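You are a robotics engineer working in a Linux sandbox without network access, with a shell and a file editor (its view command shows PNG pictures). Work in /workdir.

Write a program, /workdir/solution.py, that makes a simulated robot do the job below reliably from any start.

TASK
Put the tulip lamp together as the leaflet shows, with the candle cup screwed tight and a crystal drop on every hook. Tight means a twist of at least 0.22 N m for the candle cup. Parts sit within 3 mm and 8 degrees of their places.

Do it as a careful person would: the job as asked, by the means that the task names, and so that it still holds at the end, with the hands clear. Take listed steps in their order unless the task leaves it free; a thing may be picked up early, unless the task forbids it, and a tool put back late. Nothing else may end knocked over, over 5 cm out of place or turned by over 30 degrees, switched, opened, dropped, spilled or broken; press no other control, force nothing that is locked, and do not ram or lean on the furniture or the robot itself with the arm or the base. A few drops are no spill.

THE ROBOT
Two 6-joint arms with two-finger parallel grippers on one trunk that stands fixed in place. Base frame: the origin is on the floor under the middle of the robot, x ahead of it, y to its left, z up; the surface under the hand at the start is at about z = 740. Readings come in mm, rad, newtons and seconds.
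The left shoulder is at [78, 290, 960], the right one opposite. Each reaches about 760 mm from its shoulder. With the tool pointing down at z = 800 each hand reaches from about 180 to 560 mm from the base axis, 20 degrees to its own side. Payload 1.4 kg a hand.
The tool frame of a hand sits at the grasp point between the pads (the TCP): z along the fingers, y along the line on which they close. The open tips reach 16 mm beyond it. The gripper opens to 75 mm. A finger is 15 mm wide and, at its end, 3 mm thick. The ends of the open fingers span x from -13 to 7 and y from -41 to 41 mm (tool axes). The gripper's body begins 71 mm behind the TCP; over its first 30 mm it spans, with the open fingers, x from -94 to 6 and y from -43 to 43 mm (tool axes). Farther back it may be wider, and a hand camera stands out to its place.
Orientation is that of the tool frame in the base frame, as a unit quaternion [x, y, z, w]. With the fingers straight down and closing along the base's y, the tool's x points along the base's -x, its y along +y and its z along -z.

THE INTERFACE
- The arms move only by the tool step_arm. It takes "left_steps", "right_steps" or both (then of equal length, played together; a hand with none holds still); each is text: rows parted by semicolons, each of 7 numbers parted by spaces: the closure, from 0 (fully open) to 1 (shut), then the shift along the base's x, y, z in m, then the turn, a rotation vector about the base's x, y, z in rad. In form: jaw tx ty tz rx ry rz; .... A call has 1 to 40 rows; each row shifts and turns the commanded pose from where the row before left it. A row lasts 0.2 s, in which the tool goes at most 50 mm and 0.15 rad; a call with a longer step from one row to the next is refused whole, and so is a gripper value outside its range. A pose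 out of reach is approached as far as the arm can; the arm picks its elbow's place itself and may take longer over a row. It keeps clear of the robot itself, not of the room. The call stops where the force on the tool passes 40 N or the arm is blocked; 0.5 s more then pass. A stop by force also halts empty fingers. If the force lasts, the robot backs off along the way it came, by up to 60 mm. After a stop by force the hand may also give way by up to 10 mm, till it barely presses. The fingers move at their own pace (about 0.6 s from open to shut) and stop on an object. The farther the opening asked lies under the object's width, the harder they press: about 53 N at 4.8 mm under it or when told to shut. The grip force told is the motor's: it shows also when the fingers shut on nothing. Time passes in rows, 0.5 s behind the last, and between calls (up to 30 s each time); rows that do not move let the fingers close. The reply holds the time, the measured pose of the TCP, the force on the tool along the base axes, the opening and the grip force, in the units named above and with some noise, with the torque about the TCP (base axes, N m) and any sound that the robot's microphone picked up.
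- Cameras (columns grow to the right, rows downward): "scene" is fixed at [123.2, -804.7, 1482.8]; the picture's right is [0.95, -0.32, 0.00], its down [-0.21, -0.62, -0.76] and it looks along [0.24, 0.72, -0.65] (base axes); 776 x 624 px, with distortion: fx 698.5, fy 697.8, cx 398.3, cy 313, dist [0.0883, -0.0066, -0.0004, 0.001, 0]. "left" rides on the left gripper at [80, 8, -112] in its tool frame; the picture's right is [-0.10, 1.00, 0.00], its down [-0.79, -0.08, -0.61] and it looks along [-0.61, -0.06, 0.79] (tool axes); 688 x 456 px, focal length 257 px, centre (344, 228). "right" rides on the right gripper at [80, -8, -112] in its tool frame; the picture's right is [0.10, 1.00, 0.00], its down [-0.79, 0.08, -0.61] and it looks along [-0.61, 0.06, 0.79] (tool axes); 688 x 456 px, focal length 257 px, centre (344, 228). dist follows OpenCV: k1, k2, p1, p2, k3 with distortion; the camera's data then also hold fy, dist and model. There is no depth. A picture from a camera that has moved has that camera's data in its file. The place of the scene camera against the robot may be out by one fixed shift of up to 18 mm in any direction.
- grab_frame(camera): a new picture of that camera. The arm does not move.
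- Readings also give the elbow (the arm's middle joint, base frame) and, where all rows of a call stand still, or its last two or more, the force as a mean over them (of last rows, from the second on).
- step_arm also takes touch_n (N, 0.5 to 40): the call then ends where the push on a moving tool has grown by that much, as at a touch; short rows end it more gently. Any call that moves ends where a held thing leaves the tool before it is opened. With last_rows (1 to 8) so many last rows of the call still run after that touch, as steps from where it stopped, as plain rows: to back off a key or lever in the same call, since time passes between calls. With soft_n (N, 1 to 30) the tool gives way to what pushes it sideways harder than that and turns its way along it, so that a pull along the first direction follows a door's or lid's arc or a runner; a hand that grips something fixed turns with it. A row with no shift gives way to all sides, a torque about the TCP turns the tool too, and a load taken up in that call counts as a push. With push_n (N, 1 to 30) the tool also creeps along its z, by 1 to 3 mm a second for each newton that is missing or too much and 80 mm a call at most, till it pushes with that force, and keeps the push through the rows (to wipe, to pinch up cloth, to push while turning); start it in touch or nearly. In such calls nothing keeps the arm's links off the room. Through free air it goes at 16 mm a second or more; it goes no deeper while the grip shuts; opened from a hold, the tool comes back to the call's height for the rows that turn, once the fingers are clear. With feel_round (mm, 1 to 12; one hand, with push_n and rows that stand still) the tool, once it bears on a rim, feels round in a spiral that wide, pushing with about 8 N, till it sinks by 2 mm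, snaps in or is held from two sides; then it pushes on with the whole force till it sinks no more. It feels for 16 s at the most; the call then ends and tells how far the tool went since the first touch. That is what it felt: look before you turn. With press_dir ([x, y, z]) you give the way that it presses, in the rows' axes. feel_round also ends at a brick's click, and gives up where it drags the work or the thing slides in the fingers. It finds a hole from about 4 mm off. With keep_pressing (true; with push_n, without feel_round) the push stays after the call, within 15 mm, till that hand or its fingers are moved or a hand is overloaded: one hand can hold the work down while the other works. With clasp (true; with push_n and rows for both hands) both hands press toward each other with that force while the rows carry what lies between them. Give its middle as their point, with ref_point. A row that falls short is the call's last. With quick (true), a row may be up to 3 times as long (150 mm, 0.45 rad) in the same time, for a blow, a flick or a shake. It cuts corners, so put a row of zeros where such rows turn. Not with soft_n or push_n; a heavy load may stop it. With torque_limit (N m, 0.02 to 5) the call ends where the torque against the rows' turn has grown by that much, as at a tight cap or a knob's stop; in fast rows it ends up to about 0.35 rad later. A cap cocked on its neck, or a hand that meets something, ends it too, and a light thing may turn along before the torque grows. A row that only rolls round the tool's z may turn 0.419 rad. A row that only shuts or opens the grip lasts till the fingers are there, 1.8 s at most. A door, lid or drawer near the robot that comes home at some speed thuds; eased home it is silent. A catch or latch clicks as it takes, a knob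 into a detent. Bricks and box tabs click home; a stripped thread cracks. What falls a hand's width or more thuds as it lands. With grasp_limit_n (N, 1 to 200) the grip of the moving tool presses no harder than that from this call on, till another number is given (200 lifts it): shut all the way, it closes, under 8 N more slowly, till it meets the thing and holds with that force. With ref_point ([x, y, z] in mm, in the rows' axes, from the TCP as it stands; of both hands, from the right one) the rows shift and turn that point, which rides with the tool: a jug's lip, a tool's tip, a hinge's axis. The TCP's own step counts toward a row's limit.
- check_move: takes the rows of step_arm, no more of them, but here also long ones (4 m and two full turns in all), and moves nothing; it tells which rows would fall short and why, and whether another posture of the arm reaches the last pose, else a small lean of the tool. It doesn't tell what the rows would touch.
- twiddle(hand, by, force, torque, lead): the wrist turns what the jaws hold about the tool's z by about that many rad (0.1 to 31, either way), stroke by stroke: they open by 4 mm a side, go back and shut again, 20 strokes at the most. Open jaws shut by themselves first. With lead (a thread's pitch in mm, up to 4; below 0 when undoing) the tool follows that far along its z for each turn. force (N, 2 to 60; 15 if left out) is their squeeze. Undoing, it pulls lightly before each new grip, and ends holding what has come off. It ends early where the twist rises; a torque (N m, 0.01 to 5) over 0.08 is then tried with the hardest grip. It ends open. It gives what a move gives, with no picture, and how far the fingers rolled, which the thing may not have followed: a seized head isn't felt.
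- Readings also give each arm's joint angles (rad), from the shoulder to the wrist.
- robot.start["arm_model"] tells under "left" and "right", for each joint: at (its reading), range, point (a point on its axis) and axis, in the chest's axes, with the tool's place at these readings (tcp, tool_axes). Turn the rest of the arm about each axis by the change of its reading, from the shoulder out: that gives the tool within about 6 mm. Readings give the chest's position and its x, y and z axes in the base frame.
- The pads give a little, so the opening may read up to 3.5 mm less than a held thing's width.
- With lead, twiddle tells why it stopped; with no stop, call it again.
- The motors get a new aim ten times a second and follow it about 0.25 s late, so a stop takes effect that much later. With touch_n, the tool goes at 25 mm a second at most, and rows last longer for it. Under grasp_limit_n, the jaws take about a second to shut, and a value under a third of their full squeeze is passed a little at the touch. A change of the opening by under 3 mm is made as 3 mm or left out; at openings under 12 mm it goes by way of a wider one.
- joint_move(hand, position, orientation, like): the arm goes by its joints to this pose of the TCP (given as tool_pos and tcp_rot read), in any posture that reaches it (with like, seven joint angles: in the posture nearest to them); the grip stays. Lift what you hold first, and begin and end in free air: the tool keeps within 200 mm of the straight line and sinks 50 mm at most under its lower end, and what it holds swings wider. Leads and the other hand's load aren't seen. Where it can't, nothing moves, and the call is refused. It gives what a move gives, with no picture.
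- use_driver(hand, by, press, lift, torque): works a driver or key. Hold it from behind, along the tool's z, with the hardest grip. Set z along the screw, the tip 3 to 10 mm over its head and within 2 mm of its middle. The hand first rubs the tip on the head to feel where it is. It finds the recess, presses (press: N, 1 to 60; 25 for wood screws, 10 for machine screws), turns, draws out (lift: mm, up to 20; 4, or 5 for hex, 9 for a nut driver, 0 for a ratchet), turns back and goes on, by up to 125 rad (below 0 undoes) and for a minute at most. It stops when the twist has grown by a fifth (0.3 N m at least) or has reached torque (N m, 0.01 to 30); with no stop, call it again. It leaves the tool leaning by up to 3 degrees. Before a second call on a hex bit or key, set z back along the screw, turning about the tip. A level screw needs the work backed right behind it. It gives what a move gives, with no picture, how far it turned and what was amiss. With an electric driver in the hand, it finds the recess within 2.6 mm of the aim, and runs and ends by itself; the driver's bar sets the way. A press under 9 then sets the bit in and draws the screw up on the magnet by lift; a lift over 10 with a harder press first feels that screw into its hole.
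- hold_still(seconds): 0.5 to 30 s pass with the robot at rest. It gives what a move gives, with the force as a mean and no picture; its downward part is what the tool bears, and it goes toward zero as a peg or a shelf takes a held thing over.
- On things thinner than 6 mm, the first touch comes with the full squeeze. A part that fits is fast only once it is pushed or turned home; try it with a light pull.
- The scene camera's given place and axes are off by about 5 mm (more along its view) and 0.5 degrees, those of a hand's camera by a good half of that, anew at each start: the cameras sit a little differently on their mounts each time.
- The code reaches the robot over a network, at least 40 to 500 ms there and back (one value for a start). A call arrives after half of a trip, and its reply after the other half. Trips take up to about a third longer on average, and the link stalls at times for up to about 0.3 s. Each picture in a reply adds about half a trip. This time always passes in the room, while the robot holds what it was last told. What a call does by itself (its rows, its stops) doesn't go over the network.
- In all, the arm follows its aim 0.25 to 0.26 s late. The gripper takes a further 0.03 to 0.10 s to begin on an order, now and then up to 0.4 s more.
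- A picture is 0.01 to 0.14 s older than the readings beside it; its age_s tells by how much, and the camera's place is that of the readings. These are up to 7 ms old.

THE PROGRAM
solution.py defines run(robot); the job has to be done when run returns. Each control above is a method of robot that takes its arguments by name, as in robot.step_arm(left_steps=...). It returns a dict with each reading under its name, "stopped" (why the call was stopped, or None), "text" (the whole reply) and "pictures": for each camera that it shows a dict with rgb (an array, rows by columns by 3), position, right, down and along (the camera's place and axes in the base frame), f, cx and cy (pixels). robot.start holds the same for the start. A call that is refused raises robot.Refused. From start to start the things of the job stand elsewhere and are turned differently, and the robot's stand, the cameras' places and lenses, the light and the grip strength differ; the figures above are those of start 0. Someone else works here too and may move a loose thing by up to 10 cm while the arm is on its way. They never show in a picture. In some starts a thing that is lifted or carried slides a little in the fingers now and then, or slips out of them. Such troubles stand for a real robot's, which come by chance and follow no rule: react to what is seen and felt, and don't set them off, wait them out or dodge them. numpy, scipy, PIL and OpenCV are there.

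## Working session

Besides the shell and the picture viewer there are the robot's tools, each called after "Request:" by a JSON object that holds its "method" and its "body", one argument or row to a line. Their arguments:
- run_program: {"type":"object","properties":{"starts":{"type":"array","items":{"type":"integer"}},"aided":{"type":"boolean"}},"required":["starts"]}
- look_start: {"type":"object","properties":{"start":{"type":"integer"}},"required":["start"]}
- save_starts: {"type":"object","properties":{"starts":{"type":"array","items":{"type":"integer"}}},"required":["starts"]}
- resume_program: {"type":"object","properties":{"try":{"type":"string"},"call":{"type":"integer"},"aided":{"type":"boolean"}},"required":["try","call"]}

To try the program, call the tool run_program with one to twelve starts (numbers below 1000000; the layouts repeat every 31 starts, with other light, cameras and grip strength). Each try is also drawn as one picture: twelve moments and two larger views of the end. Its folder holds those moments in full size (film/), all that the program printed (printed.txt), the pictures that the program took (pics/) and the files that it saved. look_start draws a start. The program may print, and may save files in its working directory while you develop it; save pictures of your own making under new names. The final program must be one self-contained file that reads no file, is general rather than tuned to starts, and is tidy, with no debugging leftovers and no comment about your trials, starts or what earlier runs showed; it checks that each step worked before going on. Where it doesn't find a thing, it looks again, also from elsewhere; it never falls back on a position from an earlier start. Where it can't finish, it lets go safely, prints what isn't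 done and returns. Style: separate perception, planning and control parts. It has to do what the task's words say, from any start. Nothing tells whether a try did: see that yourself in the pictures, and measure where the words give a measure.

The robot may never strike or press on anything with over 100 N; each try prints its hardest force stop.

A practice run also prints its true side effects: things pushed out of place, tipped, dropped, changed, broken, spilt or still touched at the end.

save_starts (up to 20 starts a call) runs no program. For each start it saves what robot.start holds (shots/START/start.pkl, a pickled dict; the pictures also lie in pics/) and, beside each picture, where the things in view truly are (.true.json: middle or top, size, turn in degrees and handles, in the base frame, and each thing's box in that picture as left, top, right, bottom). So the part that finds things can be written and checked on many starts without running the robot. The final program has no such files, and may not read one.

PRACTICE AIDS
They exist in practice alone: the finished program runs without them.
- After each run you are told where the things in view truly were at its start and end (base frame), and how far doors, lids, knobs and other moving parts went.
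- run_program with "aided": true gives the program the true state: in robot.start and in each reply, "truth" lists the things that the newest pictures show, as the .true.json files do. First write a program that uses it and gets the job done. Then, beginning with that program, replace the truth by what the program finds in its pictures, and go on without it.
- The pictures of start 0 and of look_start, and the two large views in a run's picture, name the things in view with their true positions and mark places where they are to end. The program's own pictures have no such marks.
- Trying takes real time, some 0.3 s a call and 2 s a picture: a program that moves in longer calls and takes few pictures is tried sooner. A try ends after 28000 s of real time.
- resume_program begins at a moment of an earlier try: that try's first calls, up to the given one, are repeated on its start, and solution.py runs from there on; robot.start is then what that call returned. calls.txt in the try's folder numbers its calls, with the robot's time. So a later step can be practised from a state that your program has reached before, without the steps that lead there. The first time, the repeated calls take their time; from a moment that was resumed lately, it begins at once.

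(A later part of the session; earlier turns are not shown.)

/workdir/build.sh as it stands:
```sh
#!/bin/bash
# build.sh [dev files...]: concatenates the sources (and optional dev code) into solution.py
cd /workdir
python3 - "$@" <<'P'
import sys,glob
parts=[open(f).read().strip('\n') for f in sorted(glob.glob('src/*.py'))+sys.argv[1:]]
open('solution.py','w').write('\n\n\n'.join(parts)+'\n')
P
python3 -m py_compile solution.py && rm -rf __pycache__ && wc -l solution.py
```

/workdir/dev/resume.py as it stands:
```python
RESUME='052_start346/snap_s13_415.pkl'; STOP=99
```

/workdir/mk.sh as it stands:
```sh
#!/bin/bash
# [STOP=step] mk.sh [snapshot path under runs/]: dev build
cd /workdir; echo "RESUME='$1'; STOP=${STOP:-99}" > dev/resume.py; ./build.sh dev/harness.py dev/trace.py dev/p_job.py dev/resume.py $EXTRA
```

Request:
{"method": "run_program", "body": {
  "starts": [351,352,353,354,355,356,357,358,359,360,361,362],
  "aided": false
}}

```text
start 351: the program ran to its end; ended at 1218 s after 469 calls; force stops 0; side effects: none; picture: runs/056_start351/film.png
truly, at the start (base frame, mm): lamp foot middle [516.0, -18.0, 816.0], turned -152.0 degrees; lamp stem middle [720.0, 92.0, 790.0], turned -56.0 degrees; drip dish middle [325.0, -97.0, 747.0], turned 27.0 degrees; crystal drop middle [477.0, -262.0, 782.0], turned 12.0 degrees; crystal drop middle [492.0, -331.0, 782.0], turned 12.0 degrees; crystal drop middle [506.0, -399.0, 782.0], turned 12.0 degrees; crystal drop middle [546.0, -248.0, 782.0], turned 12.0 degrees; crystal drop middle [560.0, -317.0, 782.0], turned 12.0 degrees; crystal drop middle [575.0, -385.0, 782.0], turned 12.0 degrees; stub candle middle [344.0, 414.0, 780.0], turned 177.0 degrees; tulip shade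 middle [522.0, 144.0, 801.0], turned 77.0 degrees; candle cup middle [417.0, 228.0, 760.0], turned -84.0 degrees; candle block middle [460.0, 340.0, 752.0], turned -90.0 degrees; prism rack middle [526.0, -324.0, 754.0], turned -78.0 degrees
truly, at the end (base frame, mm): lamp foot middle [336.0, 106.0, 816.0], turned 139.0 degrees; lamp stem middle [337.0, 106.0, 820.0], turned -159.0 degrees; drip dish middle [337.0, 106.0, 877.0], turned -37.0 degrees; crystal drop middle [383.0, 71.0, 839.0], turned 144.0 degrees; crystal drop middle [390.0, 129.0, 839.0], turned -156.0 degrees; crystal drop middle [344.0, 164.0, 839.0], turned -96.0 degrees; crystal drop middle [291.0, 141.0, 839.0], turned -36.0 degrees; crystal drop middle [283.0, 84.0, 839.0], turned 24.0 degrees; crystal drop middle [329.0, 49.0, 839.0], turned 82.0 degrees; stub candle middle [337.0, 106.0, 943.0], turned 99.0 degrees; tulip shade middle [338.0, 106.0, 964.0], turned 83.0 degrees; candle cup middle [336.0, 106.0, 900.0], turned -8.0 degrees; candle block middle [460.0, 340.0, 752.0], turned -90.0 degrees; prism rack middle [525.0, -324.0, 754.0], turned -78.0 degrees
The lamp is together.

start 352: the program ran to its end; ended at 1067 s after 503 calls; force stops 0; side effects: none; picture: runs/056_start352/film.png
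truly, at the start (base frame, mm): lamp foot middle [609.0, -151.0, 816.0], turned 56.0 degrees; lamp stem middle [468.0, -45.0, 790.0], turned 162.0 degrees; drip dish middle [339.0, 147.0, 747.0], turned 144.0 degrees; crystal drop middle [406.0, -151.0, 782.0], turned 0.0 degrees; crystal drop middle [405.0, -222.0, 782.0], turned 0.0 degrees; crystal drop middle [405.0, -292.0, 782.0], turned 0.0 degrees; crystal drop middle [476.0, -152.0, 782.0], turned 0.0 degrees; crystal drop middle [475.0, -222.0, 782.0], turned 0.0 degrees; crystal drop middle [475.0, -292.0, 782.0], turned 0.0 degrees; stub candle middle [686.0, 76.0, 780.0], turned 127.0 degrees; tulip shade middle [597.0, 35.0, 801.0], turned -155.0 degrees; candle cup middle [378.0, 439.0, 760.0], turned -106.0 degrees; prism rack middle [440.0, -222.0, 754.0], turned -90.0 degrees
truly, at the end (base frame, mm): lamp foot middle [444.0, 279.0, 816.0], turned -14.0 degrees; lamp stem middle [444.0, 279.0, 820.0], turned 107.0 degrees; drip dish middle [444.0, 278.0, 877.0], turned 75.0 degrees; crystal drop middle [459.0, 334.0, 839.0], turned -104.0 degrees; crystal drop middle [500.0, 294.0, 839.0], turned -164.0 degrees; crystal drop middle [485.0, 237.0, 839.0], turned 137.0 degrees; crystal drop middle [430.0, 222.0, 839.0], turned 75.0 degrees; crystal drop middle [388.0, 263.0, 839.0], turned 16.0 degrees; crystal drop middle [403.0, 319.0, 839.0], turned -44.0 degrees; stub candle middle [445.0, 278.0, 943.0], turned 141.0 degrees; tulip shade middle [444.0, 278.0, 964.0], turned -100.0 degrees; candle cup middle [444.0, 279.0, 900.0], turned -150.0 degrees; candle block middle [460.0, 440.0, 752.0], turned -90.0 degrees; prism rack middle [440.0, -222.0, 754.0], turned -90.0 degrees
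The lamp is together.

start 353: the program ran to its end; ended at 1197 s after 485 calls; force stops 0; side effects: none; picture: runs/056_start353/film.png
truly, at the start (base frame, mm): lamp foot middle [543.0, -15.0, 816.0], turned -105.0 degrees; lamp stem middle [378.0, 201.0, 790.0], turned 13.0 degrees; drip dish middle [361.0, -30.0, 747.0], turned 23.0 degrees; crystal drop middle [385.0, -200.0, 782.0], turned -19.0 degrees; crystal drop middle [362.0, -266.0, 782.0], turned -19.0 degrees; crystal drop middle [339.0, -332.0, 782.0], turned -19.0 degrees; crystal drop middle [451.0, -223.0, 782.0], turned -19.0 degrees; crystal drop middle [428.0, -289.0, 782.0], turned -19.0 degrees; crystal drop middle [405.0, -355.0, 782.0], turned -19.0 degrees; stub candle middle [642.0, 12.0, 780.0], turned 172.0 degrees; tulip shade middle [641.0, 184.0, 801.0], turned 107.0 degrees; candle cup middle [368.0, 313.0, 760.0], turned -29.0 degrees; prism rack middle [395.0, -278.0, 754.0], turned -109.0 degrees; candle block middle [460.0, 340.0, 752.0], turned -90.0 degrees
truly, at the end (base frame, mm): lamp foot middle [449.0, 111.0, 816.0], turned 53.0 degrees; lamp stem middle [448.0, 111.0, 820.0], turned 161.0 degrees; drip dish middle [449.0, 111.0, 877.0], turned 166.0 degrees; crystal drop middle [465.0, 55.0, 839.0], turned 108.0 degrees; crystal drop middle [432.0, 166.0, 839.0], turned -72.0 degrees; crystal drop middle [393.0, 124.0, 839.0], turned -11.0 degrees; crystal drop middle [409.0, 69.0, 839.0], turned 47.0 degrees; crystal drop middle [489.0, 153.0, 839.0], turned -133.0 degrees; crystal drop middle [505.0, 97.0, 839.0], turned 168.0 degrees; stub candle middle [449.0, 111.0, 943.0], turned -168.0 degrees; tulip shade middle [450.0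, 111.0, 964.0], turned 89.0 degrees; candle cup middle [449.0, 111.0, 900.0], turned 83.0 degrees; prism rack middle [395.0, -278.0, 754.0], turned -109.0 degrees; candle block middle [460.0, 340.0, 752.0], turned -90.0 degrees
Trouble: the dish slipped out
The lamp is together.

start 354: the program ran to its end; ended at 1308 s after 545 calls; force stops 0; side effects: none; picture: runs/056_start354/film.png
truly, at the start (base frame, mm): lamp foot middle [762.0, -322.0, 816.0], turned -99.0 degrees; lamp stem middle [744.0, -202.0, 790.0], turned -5.0 degrees; drip dish middle [698.0, -21.0, 747.0], turned -21.0 degrees; crystal drop middle [497.0, -250.0, 782.0], turned -2.0 degrees; crystal drop middle [494.0, -320.0, 782.0], turned -2.0 degrees; crystal drop middle [492.0, -390.0, 782.0], turned -2.0 degrees; crystal drop middle [567.0, -252.0, 782.0], turned -2.0 degrees; crystal drop middle [564.0, -322.0, 782.0], turned -2.0 degrees; crystal drop middle [561.0, -392.0, 782.0], turned -2.0 degrees; stub candle middle [531.0, 323.0, 780.0], turned 12.0 degrees; tulip shade middle [536.0, 88.0, 801.0], turned -71.0 degrees; candle cup middle [482.0, -72.0, 760.0], turned 148.0 degrees; prism rack middle [529.0, -321.0, 754.0], turned -92.0 degrees
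truly, at the end (base frame, mm): lamp foot middle [489.0, 227.0, 816.0], turned -101.0 degrees; lamp stem middle [490.0, 227.0, 820.0], turned -10.0 degrees; drip dish middle [489.0, 227.0, 877.0], turned -47.0 degrees; crystal drop middle [528.0, 184.0, 839.0], turned 135.0 degrees; crystal drop middle [545.0, 240.0, 839.0], turned -166.0 degrees; crystal drop middle [472.0, 171.0, 839.0], turned 73.0 degrees; crystal drop middle [432.0, 215.0, 839.0], turned 13.0 degrees; crystal drop middle [449.0, 269.0, 839.0], turned -46.0 degrees; stub candle middle [489.0, 227.0, 943.0], turned 12.0 degrees; tulip shade middle [489.0, 225.0, 964.0], turned -72.0 degrees; candle cup middle [489.0, 227.0, 900.0], turned 105.0 degrees; prism rack middle [527.0, -321.0, 754.0], turned -92.0 degrees
Trouble: the stem is out of reach
The lamp is together.

start 355: the program ran to its end; ended at 1190 s after 472 calls; force stops 0; side effects: none; picture: runs/056_start355/film.png
truly, at the start (base frame, mm): lamp foot middle [484.0, 61.0, 816.0], turned -87.0 degrees; lamp stem middle [487.0, 420.0, 790.0], turned -123.0 degrees; drip dish middle [297.0, 166.0, 747.0], turned -161.0 degrees; crystal drop middle [384.0, -147.0, 782.0], turned -21.0 degrees; crystal drop middle [358.0, -212.0, 782.0], turned -21.0 degrees; crystal drop middle [333.0, -278.0, 782.0], turned -21.0 degrees; crystal drop middle [449.0, -172.0, 782.0], turned -21.0 degrees; crystal drop middle [424.0, -238.0, 782.0], turned -21.0 degrees; crystal drop middle [398.0, -303.0, 782.0], turned -21.0 degrees; stub candle middle [677.0, 241.0, 780.0], turned -44.0 degrees; tulip shade middle [479.0, 219.0, 801.0], turned 47.0 degrees; candle cup middle [356.0, 339.0, 760.0], turned -68.0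 degrees; prism rack middle [391.0, -225.0, 754.0], turned -111.0 degrees; candle block middle [360.0, 440.0, 752.0], turned -90.0 degrees; leaflet middle [681.0, -288.0, 873.0], turned -106.0 degrees
truly, at the end (base frame, mm): lamp foot middle [380.0, 16.0, 816.0], turned 55.0 degrees; lamp stem middle [380.0, 16.0, 820.0], turned -19.0 degrees; drip dish middle [379.0, 16.0, 877.0], turned 28.0 degrees; crystal drop middle [328.0, -10.0, 839.0], turned 29.0 degrees; crystal drop middle [331.0, 48.0, 839.0], turned -28.0 degrees; crystal drop middle [382.0, 74.0, 839.0], turned -92.0 degrees; crystal drop middle [377.0, -42.0, 839.0], turned 89.0 degrees; crystal drop middle [430.0, 44.0, 839.0], turned -151.0 degrees; crystal drop middle [429.0, -14.0, 839.0], turned 149.0 degrees; tulip shade middle [381.0, 15.0, 964.0], turned 19.0 degrees; candle cup middle [380.0, 16.0, 900.0], turned -166.0 degrees; candle block middle [360.0, 440.0, 752.0], turned -90.0 degrees; prism rack middle [391.0, -225.0, 754.0], turned -111.0 degrees
Trouble: the foot isn't where it was
The lamp is together.

start 356: the program ran to its end; ended at 1344 s after 591 calls; force stops 0; side effects: none; picture: runs/056_start356/film.png
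truly, at the start (base frame, mm): lamp foot middle [668.0, 19.0, 816.0], turned 140.0 degrees; lamp stem middle [524.0, -138.0, 790.0], turned 111.0 degrees; drip dish middle [386.0, -85.0, 747.0], turned 144.0 degrees; crystal drop middle [373.0, -283.0, 782.0], turned 23.0 degrees; crystal drop middle [401.0, -347.0, 782.0], turned 23.0 degrees; crystal drop middle [428.0, -412.0, 782.0], turned 23.0 degrees; crystal drop middle [438.0, -255.0, 782.0], turned 23.0 degrees; crystal drop middle [465.0, -320.0, 782.0], turned 23.0 degrees; crystal drop middle [493.0, -384.0, 782.0], turned 23.0 degrees; stub candle middle [510.0, -6.0, 780.0], turned 20.0 degrees; tulip shade middle [395.0, 264.0, 801.0], turned -57.0 degrees; candle cup middle [457.0, 92.0, 760.0], turned 97.0 degrees; prism rack middle [433.0, -333.0, 754.0], turned -67.0 degrees; candle block middle [510.0, 340.0, 752.0], turned -90.0 degrees
truly, at the end (base frame, mm): lamp foot middle [550.0, 128.0, 816.0], turned 83.0 degrees; lamp stem middle [550.0, 129.0, 820.0], turned 71.0 degrees; drip dish middle [550.0, 129.0, 877.0], turned 77.0 degrees; crystal drop middle [592.0, 89.0, 839.0], turned 138.0 degrees; crystal drop middle [605.0, 146.0, 839.0], turned -161.0 degrees; crystal drop middle [563.0, 185.0, 839.0], turned -101.0 degrees; crystal drop middle [507.0, 168.0, 839.0], turned -42.0 degrees; crystal drop middle [495.0, 112.0, 839.0], turned 17.0 degrees; crystal drop middle [537.0, 72.0, 839.0], turned 77.0 degrees; stub candle middle [550.0, 128.0, 943.0], turned 10.0 degrees; tulip shade middle [551.0, 128.0, 964.0], turned -9.0 degrees; candle cup middle [550.0, 128.0, 900.0], turned -26.0 degrees; prism rack middle [433.0, -333.0, 754.0], turned -67.0 degrees; candle block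 middle [510.0, 340.0, 752.0], turned -90.0 degrees
Trouble: the cup doesn't get tight
Trouble: the fingers don't get round the foot
The lamp is together.

start 357: the program ran to its end; ended at 1065 s after 437 calls; force stops 0; side effects: none; picture: runs/056_start357/film.png
truly, at the start (base frame, mm): lamp foot middle [448.0, -168.0, 816.0], turned 75.0 degrees; lamp stem middle [567.0, 112.0, 790.0], turned -172.0 degrees; drip dish middle [411.0, 28.0, 747.0], turned -89.0 degrees; crystal drop middle [370.0, -303.0, 782.0], turned 7.0 degrees; crystal drop middle [379.0, -372.0, 782.0], turned 7.0 degrees; crystal drop middle [388.0, -442.0, 782.0], turned 7.0 degrees; crystal drop middle [440.0, -294.0, 782.0], turned 7.0 degrees; crystal drop middle [449.0, -363.0, 782.0], turned 7.0 degrees; crystal drop middle [458.0, -433.0, 782.0], turned 7.0 degrees; stub candle middle [508.0, 154.0, 780.0], turned 14.0 degrees; tulip shade middle [630.0, -99.0, 801.0], turned 27.0 degrees; candle cup middle [348.0, 179.0, 760.0], turned -36.0 degrees; prism rack middle [414.0, -368.0, 754.0], turned -83.0 degrees; candle block middle [460.0, 240.0, 752.0], turned -90.0 degrees
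truly, at the end (base frame, mm): lamp foot middle [487.0, -126.0, 816.0], turned 142.0 degrees; lamp stem middle [487.0, -125.0, 820.0], turned -136.0 degrees; drip dish middle [487.0, -126.0, 877.0], turned -59.0 degrees; crystal drop middle [545.0, -125.0, 839.0], turned -177.0 degrees; crystal drop middle [516.0, -176.0, 839.0], turned 121.0 degrees; crystal drop middle [515.0, -75.0, 839.0], turned -118.0 degrees; crystal drop middle [457.0, -76.0, 839.0], turned -59.0 degrees; crystal drop middle [429.0, -126.0, 839.0], turned 4.0 degrees; crystal drop middle [459.0, -177.0, 839.0], turned 61.0 degrees; stub candle middle [487.0, -126.0, 943.0], turned -9.0 degrees; tulip shade middle [487.0, -125.0, 964.0], turned -9.0 degrees; candle cup middle [487.0, -126.0, 900.0], turned -18.0 degrees; prism rack middle [414.0, -368.0, 754.0], turned -83.0 degrees; candle block middle [460.0, 240.0, 752.0], turned -90.0 degrees
Trouble: the stem slipped out
The lamp is together.

start 358: the program ran to its end; ended at 1158 s after 440 calls; force stops 0; side effects: none; picture: runs/056_start358/film.png
truly, at the start (base frame, mm): lamp foot middle [281.0, -125.0, 816.0], turned -91.0 degrees; lamp stem middle [511.0, -74.0, 790.0], turned 35.0 degrees; drip dish middle [277.0, 31.0, 747.0], turned -7.0 degrees; crystal drop middle [386.0, -309.0, 782.0], turned 20.0 degrees; crystal drop middle [410.0, -375.0, 782.0], turned 20.0 degrees; crystal drop middle [434.0, -440.0, 782.0], turned 20.0 degrees; crystal drop middle [452.0, -285.0, 782.0], turned 20.0 degrees; crystal drop middle [476.0, -351.0, 782.0], turned 20.0 degrees; crystal drop middle [500.0, -416.0, 782.0], turned 20.0 degrees; stub candle middle [394.0, 231.0, 780.0], turned 48.0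 degrees; tulip shade middle [626.0, 157.0, 801.0], turned -120.0 degrees; candle cup middle [589.0, 275.0, 760.0], turned 113.0 degrees; prism rack middle [443.0, -363.0, 754.0], turned -70.0 degrees; candle block middle [360.0, 340.0, 752.0], turned -90.0 degrees; leaflet middle [684.0, -367.0, 873.0], turned -90.0 degrees
truly, at the end (base frame, mm): lamp foot middle [424.0, 120.0, 816.0], turned -106.0 degrees; lamp stem middle [425.0, 120.0, 820.0], turned 6.0 degrees; drip dish middle [424.0, 120.0, 877.0], turned -16.0 degrees; crystal drop middle [480.0, 104.0, 839.0], turned 165.0 degrees; crystal drop middle [466.0, 161.0, 839.0], turned -135.0 degrees; crystal drop middle [410.0, 176.0, 839.0], turned -75.0 degrees; crystal drop middle [369.0, 135.0, 839.0], turned -15.0 degrees; crystal drop middle [384.0, 79.0, 839.0], turned 44.0 degrees; crystal drop middle [439.0, 64.0, 839.0], turned 103.0 degrees; tulip shade middle [425.0, 121.0, 964.0], turned -125.0 degrees; candle cup middle [424.0, 120.0, 900.0], turned -164.0 degrees; candle block middle [360.0, 340.0, 752.0], turned -90.0 degrees; prism rack middle [443.0, -362.0, 754.0], turned -70.0 degrees
The lamp is together.

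start 359: the program ran to its end; ended at 1045 s after 508 calls; force stops 0; side effects: none; picture: runs/056_start359/film.png
truly, at the start (base frame, mm): lamp foot middle [621.0, -69.0, 816.0], turned 5.0 degrees; lamp stem middle [666.0, 47.0, 790.0], turned -125.0 degrees; drip dish middle [450.0, -125.0, 747.0], turned -99.0 degrees; crystal drop middle [447.0, -265.0, 782.0], turned -7.0 degrees; crystal drop middle [439.0, -335.0, 782.0], turned -7.0 degrees; crystal drop middle [431.0, -404.0, 782.0], turned -7.0 degrees; crystal drop middle [516.0, -273.0, 782.0], turned -7.0 degrees; crystal drop middle [508.0, -343.0, 782.0], turned -7.0 degrees; crystal drop middle [500.0, -412.0, 782.0], turned -7.0 degrees; stub candle middle [454.0, 239.0, 780.0], turned 59.0 degrees; tulip shade middle [507.0, 59.0, 801.0], turned 6.0 degrees; candle cup middle [589.0, 183.0, 760.0], turned -7.0 degrees; prism rack middle [474.0, -339.0, 754.0], turned -97.0 degrees
truly, at the end (base frame, mm): lamp foot middle [437.0, 343.0, 816.0], turned -99.0 degrees; lamp stem middle [436.0, 343.0, 820.0], turned 156.0 degrees; drip dish middle [436.0, 343.0, 877.0], turned -179.0 degrees; crystal drop middle [464.0, 394.0, 839.0], turned -118.0 degrees; crystal drop middle [494.0, 344.0, 839.0], turned -178.0 degrees; crystal drop middle [466.0, 294.0, 839.0], turned 123.0 degrees; crystal drop middle [408.0, 293.0, 839.0], turned 61.0 degrees; crystal drop middle [378.0, 343.0, 839.0], turned 2.0 degrees; crystal drop middle [407.0, 393.0, 839.0], turned -58.0 degrees; stub candle middle [437.0, 343.0, 943.0], turned 4.0 degrees; tulip shade middle [438.0, 344.0, 964.0], turned 33.0 degrees; candle cup middle [437.0, 343.0, 900.0], turned -170.0 degrees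; prism rack middle [473.0, -339.0, 754.0], turned -97.0 degrees; candle block middle [560.0, 340.0, 752.0], turned -90.0 degrees
The lamp is together.

start 360: the program ran to its end; ended at 1057 s after 483 calls; force stops 0; side effects: none; picture: runs/056_start360/film.png
truly, at the start (base frame, mm): lamp foot middle [482.0, -119.0, 816.0], turned -93.0 degrees; lamp stem middle [613.0, -176.0, 790.0], turned 144.0 degrees; drip dish middle [557.0, 56.0, 747.0], turned -174.0 degrees; crystal drop middle [378.0, -309.0, 782.0], turned 28.0 degrees; crystal drop middle [411.0, -370.0, 782.0], turned 28.0 degrees; crystal drop middle [445.0, -432.0, 782.0], turned 28.0 degrees; crystal drop middle [440.0, -275.0, 782.0], turned 28.0 degrees; crystal drop middle [473.0, -337.0, 782.0], turned 28.0 degrees; crystal drop middle [506.0, -399.0, 782.0], turned 28.0 degrees; stub candle middle [622.0, 303.0, 780.0], turned 173.0 degrees; tulip shade middle [751.0, 110.0, 801.0], turned -144.0 degrees; candle cup middle [388.0, 310.0, 760.0], turned -146.0 degrees; prism rack middle [442.0, -354.0, 754.0], turned -62.0 degrees; candle block middle [510.0, 340.0, 752.0], turned -90.0 degrees
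truly, at the end (base frame, mm): lamp foot middle [382.0, 132.0, 816.0], turned 163.0 degrees; lamp stem middle [382.0, 132.0, 820.0], turned 56.0 degrees; drip dish middle [383.0, 131.0, 877.0], turned 64.0 degrees; crystal drop middle [416.0, 84.0, 839.0], turned 125.0 degrees; crystal drop middle [440.0, 136.0, 839.0], turned -175.0 degrees; crystal drop middle [350.0, 179.0, 839.0], turned -55.0 degrees; crystal drop middle [407.0, 184.0, 839.0], turned -114.0 degrees; crystal drop middle [325.0, 127.0, 839.0], turned 5.0 degrees; crystal drop middle [358.0, 79.0, 839.0], turned 64.0 degrees; stub candle middle [383.0, 132.0, 943.0], turned 160.0 degrees; tulip shade middle [382.0, 130.0, 964.0], turned -122.0 degrees; candle cup middle [382.0, 132.0, 900.0], turned 107.0 degrees; prism rack middle [442.0, -353.0, 754.0], turned -62.0 degrees; candle block middle [510.0, 340.0, 752.0], turned -90.0 degrees
The lamp is together.

start 361: the program ran to its end; ended at 1074 s after 480 calls; force stops 0; side effects: none; picture: runs/056_start361/film.png
truly, at the start (base frame, mm): lamp foot middle [593.0, -75.0, 816.0], turned 91.0 degrees; lamp stem middle [676.0, 70.0, 790.0], turned 15.0 degrees; drip dish middle [422.0, -38.0, 747.0], turned -163.0 degrees; crystal drop middle [446.0, -240.0, 782.0], turned -3.0 degrees; crystal drop middle [442.0, -310.0, 782.0], turned -3.0 degrees; crystal drop middle [438.0, -380.0, 782.0], turned -3.0 degrees; crystal drop middle [516.0, -244.0, 782.0], turned -3.0 degrees; crystal drop middle [512.0, -314.0, 782.0], turned -3.0 degrees; crystal drop middle [508.0, -384.0, 782.0], turned -3.0 degrees; stub candle middle [418.0, 354.0, 780.0], turned -94.0 degrees; tulip shade middle [503.0, 226.0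, 801.0], turned -19.0 degrees; candle cup middle [372.0, 220.0, 760.0], turned -178.0 degrees; prism rack middle [477.0, -312.0, 754.0], turned -93.0 degrees; candle block middle [510.0, 390.0, 752.0], turned -90.0 degrees
truly, at the end (base frame, mm): lamp foot middle [383.0, 107.0, 816.0], turned 13.0 degrees; lamp stem middle [384.0, 106.0, 820.0], turned -97.0 degrees; drip dish middle [383.0, 107.0, 877.0], turned 104.0 degrees; crystal drop middle [370.0, 163.0, 839.0], turned -75.0 degrees; crystal drop middle [425.0, 147.0, 839.0], turned -136.0 degrees; crystal drop middle [439.0, 91.0, 839.0], turned 164.0 degrees; crystal drop middle [398.0, 51.0, 839.0], turned 103.0 degrees; crystal drop middle [342.0, 67.0, 839.0], turned 44.0 degrees; crystal drop middle [328.0, 123.0, 839.0], turned -16.0 degrees; stub candle middle [384.0, 106.0, 943.0], turned -128.0 degrees; tulip shade middle [385.0, 107.0, 964.0], turned -36.0 degrees; candle cup middle [383.0, 107.0, 900.0], turned 101.0 degrees; prism rack middle [476.0, -312.0, 754.0], turned -93.0 degrees; candle block middle [510.0, 390.0, 752.0], turned -90.0 degrees
The lamp is together.

start 362: the program ran to its end; ended at 1034 s after 440 calls; force stops 0; side effects: none; picture: runs/056_start362/film.png
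truly, at the start (base frame, mm): lamp foot middle [545.0, 3.0, 816.0], turned -136.0 degrees; lamp stem middle [336.0, 230.0, 790.0], turned -91.0 degrees; drip dish middle [362.0, 41.0, 747.0], turned -1.0 degrees; crystal drop middle [494.0, -259.0, 782.0], turned -22.0 degrees; crystal drop middle [467.0, -323.0, 782.0], turned -22.0 degrees; crystal drop middle [441.0, -388.0, 782.0], turned -22.0 degrees; crystal drop middle [559.0, -285.0, 782.0], turned -22.0 degrees; crystal drop middle [532.0, -350.0, 782.0], turned -22.0 degrees; crystal drop middle [505.0, -415.0, 782.0], turned -22.0 degrees; stub candle middle [358.0, 279.0, 780.0], turned -139.0 degrees; tulip shade middle [543.0, 193.0, 801.0], turned -102.0 degrees; candle cup middle [552.0, 371.0, 760.0], turned -16.0 degrees; prism rack middle [500.0, -337.0, 754.0], turned -112.0 degrees; candle block middle [410.0, 390.0, 752.0], turned -90.0 degrees
truly, at the end (base frame, mm): lamp foot middle [463.0, -100.0, 816.0], turned -143.0 degrees; lamp stem middle [464.0, -100.0, 820.0], turned -106.0 degrees; drip dish middle [463.0, -100.0, 877.0], turned -32.0 degrees; crystal drop middle [465.0, -42.0, 839.0], turned -91.0 degrees; crystal drop middle [514.0, -73.0, 839.0], turned -151.0 degrees; crystal drop middle [460.0, -158.0, 839.0], turned 88.0 degrees; crystal drop middle [414.0, -69.0, 839.0], turned -32.0 degrees; crystal drop middle [412.0, -127.0, 839.0], turned 27.0 degrees; stub candle middle [463.0, -101.0, 943.0], turned -174.0 degrees; tulip shade middle [464.0, -100.0, 964.0], turned -172.0 degrees; candle cup middle [463.0, -100.0, 900.0], turned -65.0 degrees; candle block middle [410.0, 390.0, 752.0], turned -90.0 degrees; prism rack middle [499.0, -337.0, 754.0], turned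 -112.0 degrees
The lamp is together.
```

```bash
cd /workdir; cp solution.py keep/keep_056_solution.py; cp -r src keep/src_056; ./mk.sh; tools/lastpics 056_start354 056_start362
```

```text
3099 solution.py
```

View /workdir/view/m.png

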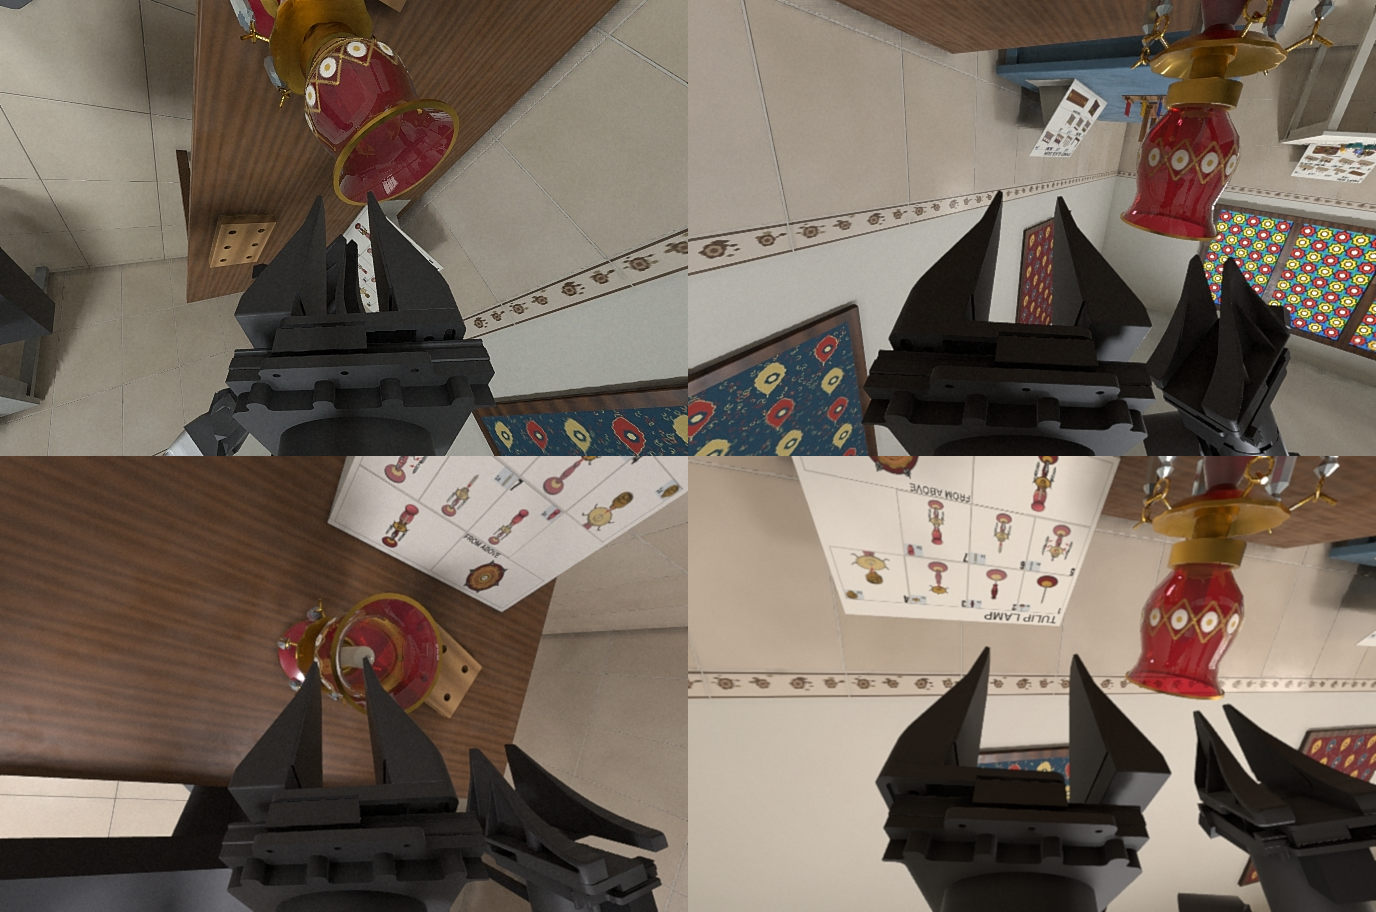

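Request:
{"method": "run_program", "body": {
  "starts": [356,354],
  "aided": true
}}

```text
start 356: the program ran to its end; ended at 1040 s after 478 calls; force stops 0; side effects: none; picture: runs/057_start356/film.png
truly, at the start (base frame, mm): lamp foot middle [668.0, 19.0, 816.0], turned 140.0 degrees; lamp stem middle [524.0, -138.0, 790.0], turned 111.0 degrees; drip dish middle [386.0, -85.0, 747.0], turned 144.0 degrees; crystal drop middle [373.0, -283.0, 782.0], turned 23.0 degrees; crystal drop middle [401.0, -347.0, 782.0], turned 23.0 degrees; crystal drop middle [428.0, -412.0, 782.0], turned 23.0 degrees; crystal drop middle [438.0, -255.0, 782.0], turned 23.0 degrees; crystal drop middle [465.0, -320.0, 782.0], turned 23.0 degrees; crystal drop middle [493.0, -384.0, 782.0], turned 23.0 degrees; stub candle middle [510.0, -6.0, 780.0], turned 20.0 degrees; tulip shade middle [395.0, 264.0, 801.0], turned -57.0 degrees; candle cup middle [457.0, 92.0, 760.0], turned 97.0 degrees; prism rack middle [433.0, -333.0, 754.0], turned -67.0 degrees; candle block middle [510.0, 340.0, 752.0], turned -90.0 degrees
truly, at the end (base frame, mm): lamp foot middle [552.0, 166.0, 816.0], turned -166.0 degrees; lamp stem middle [552.0, 166.0, 820.0], turned -170.0 degrees; drip dish middle [552.0, 165.0, 877.0], turned -166.0 degrees; crystal drop middle [592.0, 124.0, 839.0], turned 135.0 degrees; crystal drop middle [609.0, 179.0, 839.0], turned -165.0 degrees; crystal drop middle [512.0, 207.0, 839.0], turned -46.0 degrees; crystal drop middle [569.0, 221.0, 839.0], turned -105.0 degrees; crystal drop middle [536.0, 110.0, 839.0], turned 73.0 degrees; crystal drop middle [496.0, 152.0, 839.0], turned 13.0 degrees; stub candle middle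 [552.0, 166.0, 943.0], turned 35.0 degrees; tulip shade middle [553.0, 166.0, 964.0], turned -1.0 degrees; candle cup middle [552.0, 166.0, 900.0], turned 84.0 degrees; prism rack middle [433.0, -333.0, 754.0], turned -67.0 degrees; candle block middle [510.0, 340.0, 752.0], turned -90.0 degrees
The lamp is together.

start 354: the program ran to its end; ended at 1281 s after 543 calls; force stops 0; side effects: none; picture: runs/057_start354/film.png
truly, at the start (base frame, mm): lamp foot middle [762.0, -322.0, 816.0], turned -99.0 degrees; lamp stem middle [744.0, -202.0, 790.0], turned -5.0 degrees; drip dish middle [698.0, -21.0, 747.0], turned -21.0 degrees; crystal drop middle [497.0, -250.0, 782.0], turned -2.0 degrees; crystal drop middle [494.0, -320.0, 782.0], turned -2.0 degrees; crystal drop middle [492.0, -390.0, 782.0], turned -2.0 degrees; crystal drop middle [567.0, -252.0, 782.0], turned -2.0 degrees; crystal drop middle [564.0, -322.0, 782.0], turned -2.0 degrees; crystal drop middle [561.0, -392.0, 782.0], turned -2.0 degrees; stub candle middle [531.0, 323.0, 780.0], turned 12.0 degrees; tulip shade middle [536.0, 88.0, 801.0], turned -71.0 degrees; candle cup middle [482.0, -72.0, 760.0], turned 148.0 degrees; prism rack middle [529.0, -321.0, 754.0], turned -92.0 degrees
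truly, at the end (base frame, mm): lamp foot middle [497.0, 226.0, 816.0], turned -125.0 degrees; lamp stem middle [498.0, 225.0, 820.0], turned -36.0 degrees; drip dish middle [498.0, 225.0, 877.0], turned -62.0 degrees; crystal drop middle [556.0, 224.0, 839.0], turned 179.0 degrees; crystal drop middle [525.0, 174.0, 839.0], turned 120.0 degrees; crystal drop middle [468.0, 175.0, 839.0], turned 59.0 degrees; crystal drop middle [440.0, 227.0, 839.0], turned -1.0 degrees; crystal drop middle [470.0, 276.0, 839.0], turned -61.0 degrees; stub candle middle [498.0, 226.0, 943.0], turned -2.0 degrees; tulip shade middle [498.0, 224.0, 964.0], turned -72.0 degrees; candle cup middle [497.0, 226.0, 900.0], turned 59.0 degrees; prism rack middle [528.0, -321.0, 754.0], turned -92.0 degrees
The lamp is together.
```

```bash
cd /workdir; awk '/screw_cup/{p=1} p{print} /hang drop/{if(p)exit}' runs/057_start356/log.txt | grep -v "jaws\|nudge" | cut -c1-200 | head -120; ls runs/056_start356/film; awk '$2>=215 && $2<=700' runs/056_start356/calls.txt | awk '{printf "%s:%s%s ", $1, int($2), ($4=="grab_frame"?"G":($4=="joint_move"?"J":""))}'
```

```text
 164   296s   73c screw_cup
 164   296s   73c  get_round_cup 3.67
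 164   296s   73c   turning ('left', 'tilt 30 start 410 stroke 130')
 164   296s   73c   approach foot Pick(left,tilt30,az0) [..4]
 165   299s   73c    park R [..36]
 166   303s   73c     follow R miss[0.1 1.8 1.7] q[ 9 -2 -5  6  4  7] bias[ 1  1 -3  3 -2  1] load[0 0 0 0] F[-1  0  1] 
 167   307s   73c    follow L miss[ 1.2 -1.7 -1.7] q[  2  13 -16   6  -1   1] bias[-1  1 -9  9  1 -1] load[0 0 0 0] F[ 1  0 -1] 
 168   307s   73c    look L fo:69/639 di:81/197 st:32/60 cu:74/257 ho:92/68 | cup[ -0.    0.2 143.2] lean0.6 TRUE c[0. 0.] z144.0 t0 ft0
 169   310s   73c    follow L miss[ 2.1  1.5 -0.1] q[ -4  10 -18   5   2  -5] bias[ -2   4 -14  11   1  -2] load[0 0 0 0] F[2 0 0] 
 170   310s   74c    look L fo:67/753 di:73/224 st:27/70 cu:74/294 ho:82/72 | cup[ -0.2   0.2 143.3] lean0.5 TRUE c[0. 0.] z144.0 t0 ft0
 171   312s   74c    follow L miss[ 0.5 -1.3  2.7] q[  3   8 -26  18   2   5] bias[ -1   4 -20  16   1   0] load[0 0 0 0] F[-1  1 -2] 
 171   312s   74c    trim L 1.39
 173   320s   74c  follow L miss[ 1.4 -0.7  2.4] q[ -2 -13  18 -20  -9   5] bias[ -1   4 -20  16   1   0] load[0 0 0 0] F[-6  0  0] 
 173   320s   74c  twist 0.07
 173   320s   74c  release_cup L 0.00
 176   330s   75c  follow L miss[-0.5 -0.8 -4.4] q[ 2  3 11 -8  1  6] bias[ -1   6 -16  13   1   2] load[0 0 0 0] F[-3  1 -1] 
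 178   337s   75c  follow L miss[-0.1  1.7 -3.3] q[ -1   7  -1   4   7 -10] bias[ -1   6 -16  13   1   2] load[0 0 0 0] F[-4  0 -1] 
 178   337s   75c  twist 0.06
 178   337s   75c  release_cup L 0.00
 181   347s   76c  follow L miss[-0.2  0.4 -0.8] q[-2 -3  8 -6 -3 -3] bias[ -1   5 -13  12   0   1] load[0 0 0 0] F[-1  1 -1] 
 183   355s   76c  follow L miss[-0.6  0.3 -0.3] q[ 0 -4  8 -4  1  4] bias[ -1   5 -13  12   0   1] load[0 0 0 0] F[-7  1  0] 
 183   355s   76c  twist 0.04
 183   355s   76c  release_cup L 0.00
 186   364s   77c  follow L miss[-0.1 -0.9 -2.1] q[  1  13 -17  12  -2  -1] bias[ -1   5 -13  12  -1   1] load[0 0 0 0] F[-2  2 -2] 
 188   371s   77c  follow L miss[ 0.2  1.  -1.4] q[  0  10 -14  13   5 -11] bias[ -1   5 -13  12  -1   1] load[0 0 0 0] F[-4  0  0] 
 188   371s   77c  twist 0.07
 188   371s   77c  release_cup L 0.00
 191   380s   78c  follow L miss[-0.   0.  -2.8] q[ 1  7 -3  2  3  2] bias[  0   5 -14  12   0   1] load[0 0 0 0] F[-1  0  1] 
 193   388s   78c  follow L miss[-0.5  0.1 -2.1] q[  1  -9  24 -18   2   5] bias[  0   5 -14  12   0   1] load[0 0 0 0] F[-4  1 -1] 
 193   388s   78c  twist 0.09
 193   388s   78c  release_cup L 0.00
 196   396s   79c  follow L miss[ 0.2 -0.1 -0.9] q[  1   7 -10   6   2   2] bias[  0   5 -14  12   1   2] load[0 0 0 0] F[1 1 0] 
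 198   404s   79c  follow L miss[-0.8  0.5 -0.5] q[ -1 -11  23 -16   1   7] bias[  0   5 -14  12   1   2] load[0 0 0 0] F[-5  0  0] 
 198   404s   79c  twist 0.05
 198   404s   79c  release_cup L 0.00
 201   413s   80c  follow L miss[-1.1 -1.  -1.5] q[3 2 2 2 1 5] bias[  1   5 -14  12   1   4] load[0 0 0 0] F[ 1 -1  0] 
 203   420s   80c  follow L miss[-0.2  2.  -0.6] q[-1  1 -1  3  9  2] bias[  1   5 -14  12   1   4] load[0 0 0 0] F[-6  0  2] 
 203   420s   80c  twist 0.01
 203   420s   80c  release_cup L 0.00
 206   430s   81c  follow L miss[-0.3  0.1 -3.8] q[-1  8 -1  0 -3 -1] bias[  0   7 -14  12   0   4] load[0 0 0 0] F[-3  2 -1] 
 208   438s   81c  follow L miss[-1.3 -0.7 -3.1] q[  5  -6  22 -13   9  -5] bias[  0   7 -14  12   0   4] load[0 0 0 0] F[-6  2  0] 
 208   438s   81c  twist 0.07
 208   438s   81c  release_cup L 0.00
 211   447s   82c  follow L miss[-0.6  1.5  0.2] q[-2 -7 12 -5  0  0] bias[  0   7 -14  12   0   3] load[0 0 0 0] F[-2  1  0] 
 213   454s   82c  follow L miss[-3.3  2.   0.6] q[  0 -10  13   7   8  -7] bias[  0   7 -14  12   0   3] load[0 0 0 0] F[-5 -1  0] 
 213   454s   82c  twist 0.08
 213   454s   82c  release_cup L 0.00
 216   462s   83c  follow L miss[-1.2  1.  -1. ] q[ 0 -4 10 -4  2  1] bias[ -1   6 -11  10   1   4] load[0 0 0 0] F[-2  1  0] 
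 216   462s   83c  tighten L 6.59 4.89 0.07
 219   467s   83c   follow L miss[ 0.3 -0.6  3.1] q[ -2  -7   2  -5 -17 -35] bias[ -1   6 -11  10   1   4] load[-880 -580 -128   31] F[-2  0 18] 
 219   467s   83c   twist 0.35
 220   469s   83c   follow L miss[ 0.2 -0.4  3.1] q[ -4  -5  -3   0 -26 -49] bias[ -1   6 -11  10   1   4] load[-881 -588 -137   21] F[-1  0 18] 
 220   469s   83c   twist 0.56
 221   471s   83c   release_cup L 0.00
 223   472s   84c  leave_cup L
 224   476s   84c   follow L miss[-0.2 -0.9  4.3] q[  1 -13   8  -8  -3  -3] bias[  0   1 -11   8   1   3] load[0 0 0 0] F[-2  0  0] 
 225   477s   87c hang drop 3
00_0s.png
01_37s.png
02_115s.png
03_169s.png
04_238s.png
05_336s.png
06_542s.png
07_648s.png
08_811s.png
09_949s.png
10_1183s.png
11_1344s.png
111:215 112:215G 113:216G 114:220 115:224 116:229 117:230G 118:232 119:233G 120:235 121:236 122:238 123:240 124:241G 125:247 126:251 127:252G 128:252G 129:254 130:255G 131:255G 132:257 133:258 134:260 135:260G 136:260G 137:262 138:262G 139:263G 140:265 141:267 142:267G 143:268G 144:270 145:271 146:272 147:274 148:275G 149:275G 150:277 151:281 152:285 153:285G 154:287 155:288G 156:290 157:291 158:293 159:299 160:301 161:301G 162:309 163:310 164:316 165:318 166:318G 167:326 168:328 169:334 170:335 171:336G 172:343 173:344 174:350 175:352 176:352G 177:359 178:361 179:367 180:368 181:369G 182:376 183:377 184:383 185:385 186:385G 187:393 188:395 189:401 190:403 191:403G 192:411 193:413 194:419 195:420 196:420G 197:429 198:431 199:437 200:438 201:438G 202:446 203:448 204:454 205:455 206:455G 207:463 208:465 209:471 210:472 211:472G 212:480 213:481 214:487 215:489 216:489G 217:497 218:498 219:505 220:506 221:506G 222:514 223:516 224:522 225:524 226:524G 227:532 228:534 229:540 230:541 231:542G 232:549 233:551 234:557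 235:558 236:558G 237:561 238:563 239:567 240:568G 241:568G 242:569G 243:573G 244:573G 245:574G 246:579 247:583 248:584G 249:587 250:587G 251:589 252:591 253:592 254:593 255:593G 256:595 257:596G 258:598 259:599 260:600 261:603 262:608 263:609G 264:609G 265:610G 266:614G 267:614G 268:614G 269:620 270:624 271:624G 272:627 273:628G 274:630 275:631 276:636 277:638 278:638G 279:645 280:647 281:653 282:654 283:655G 284:662 285:664 286:669 287:671 288:671G 289:678 290:680 291:685 292:687 293:687G 294:694 295:696 
```

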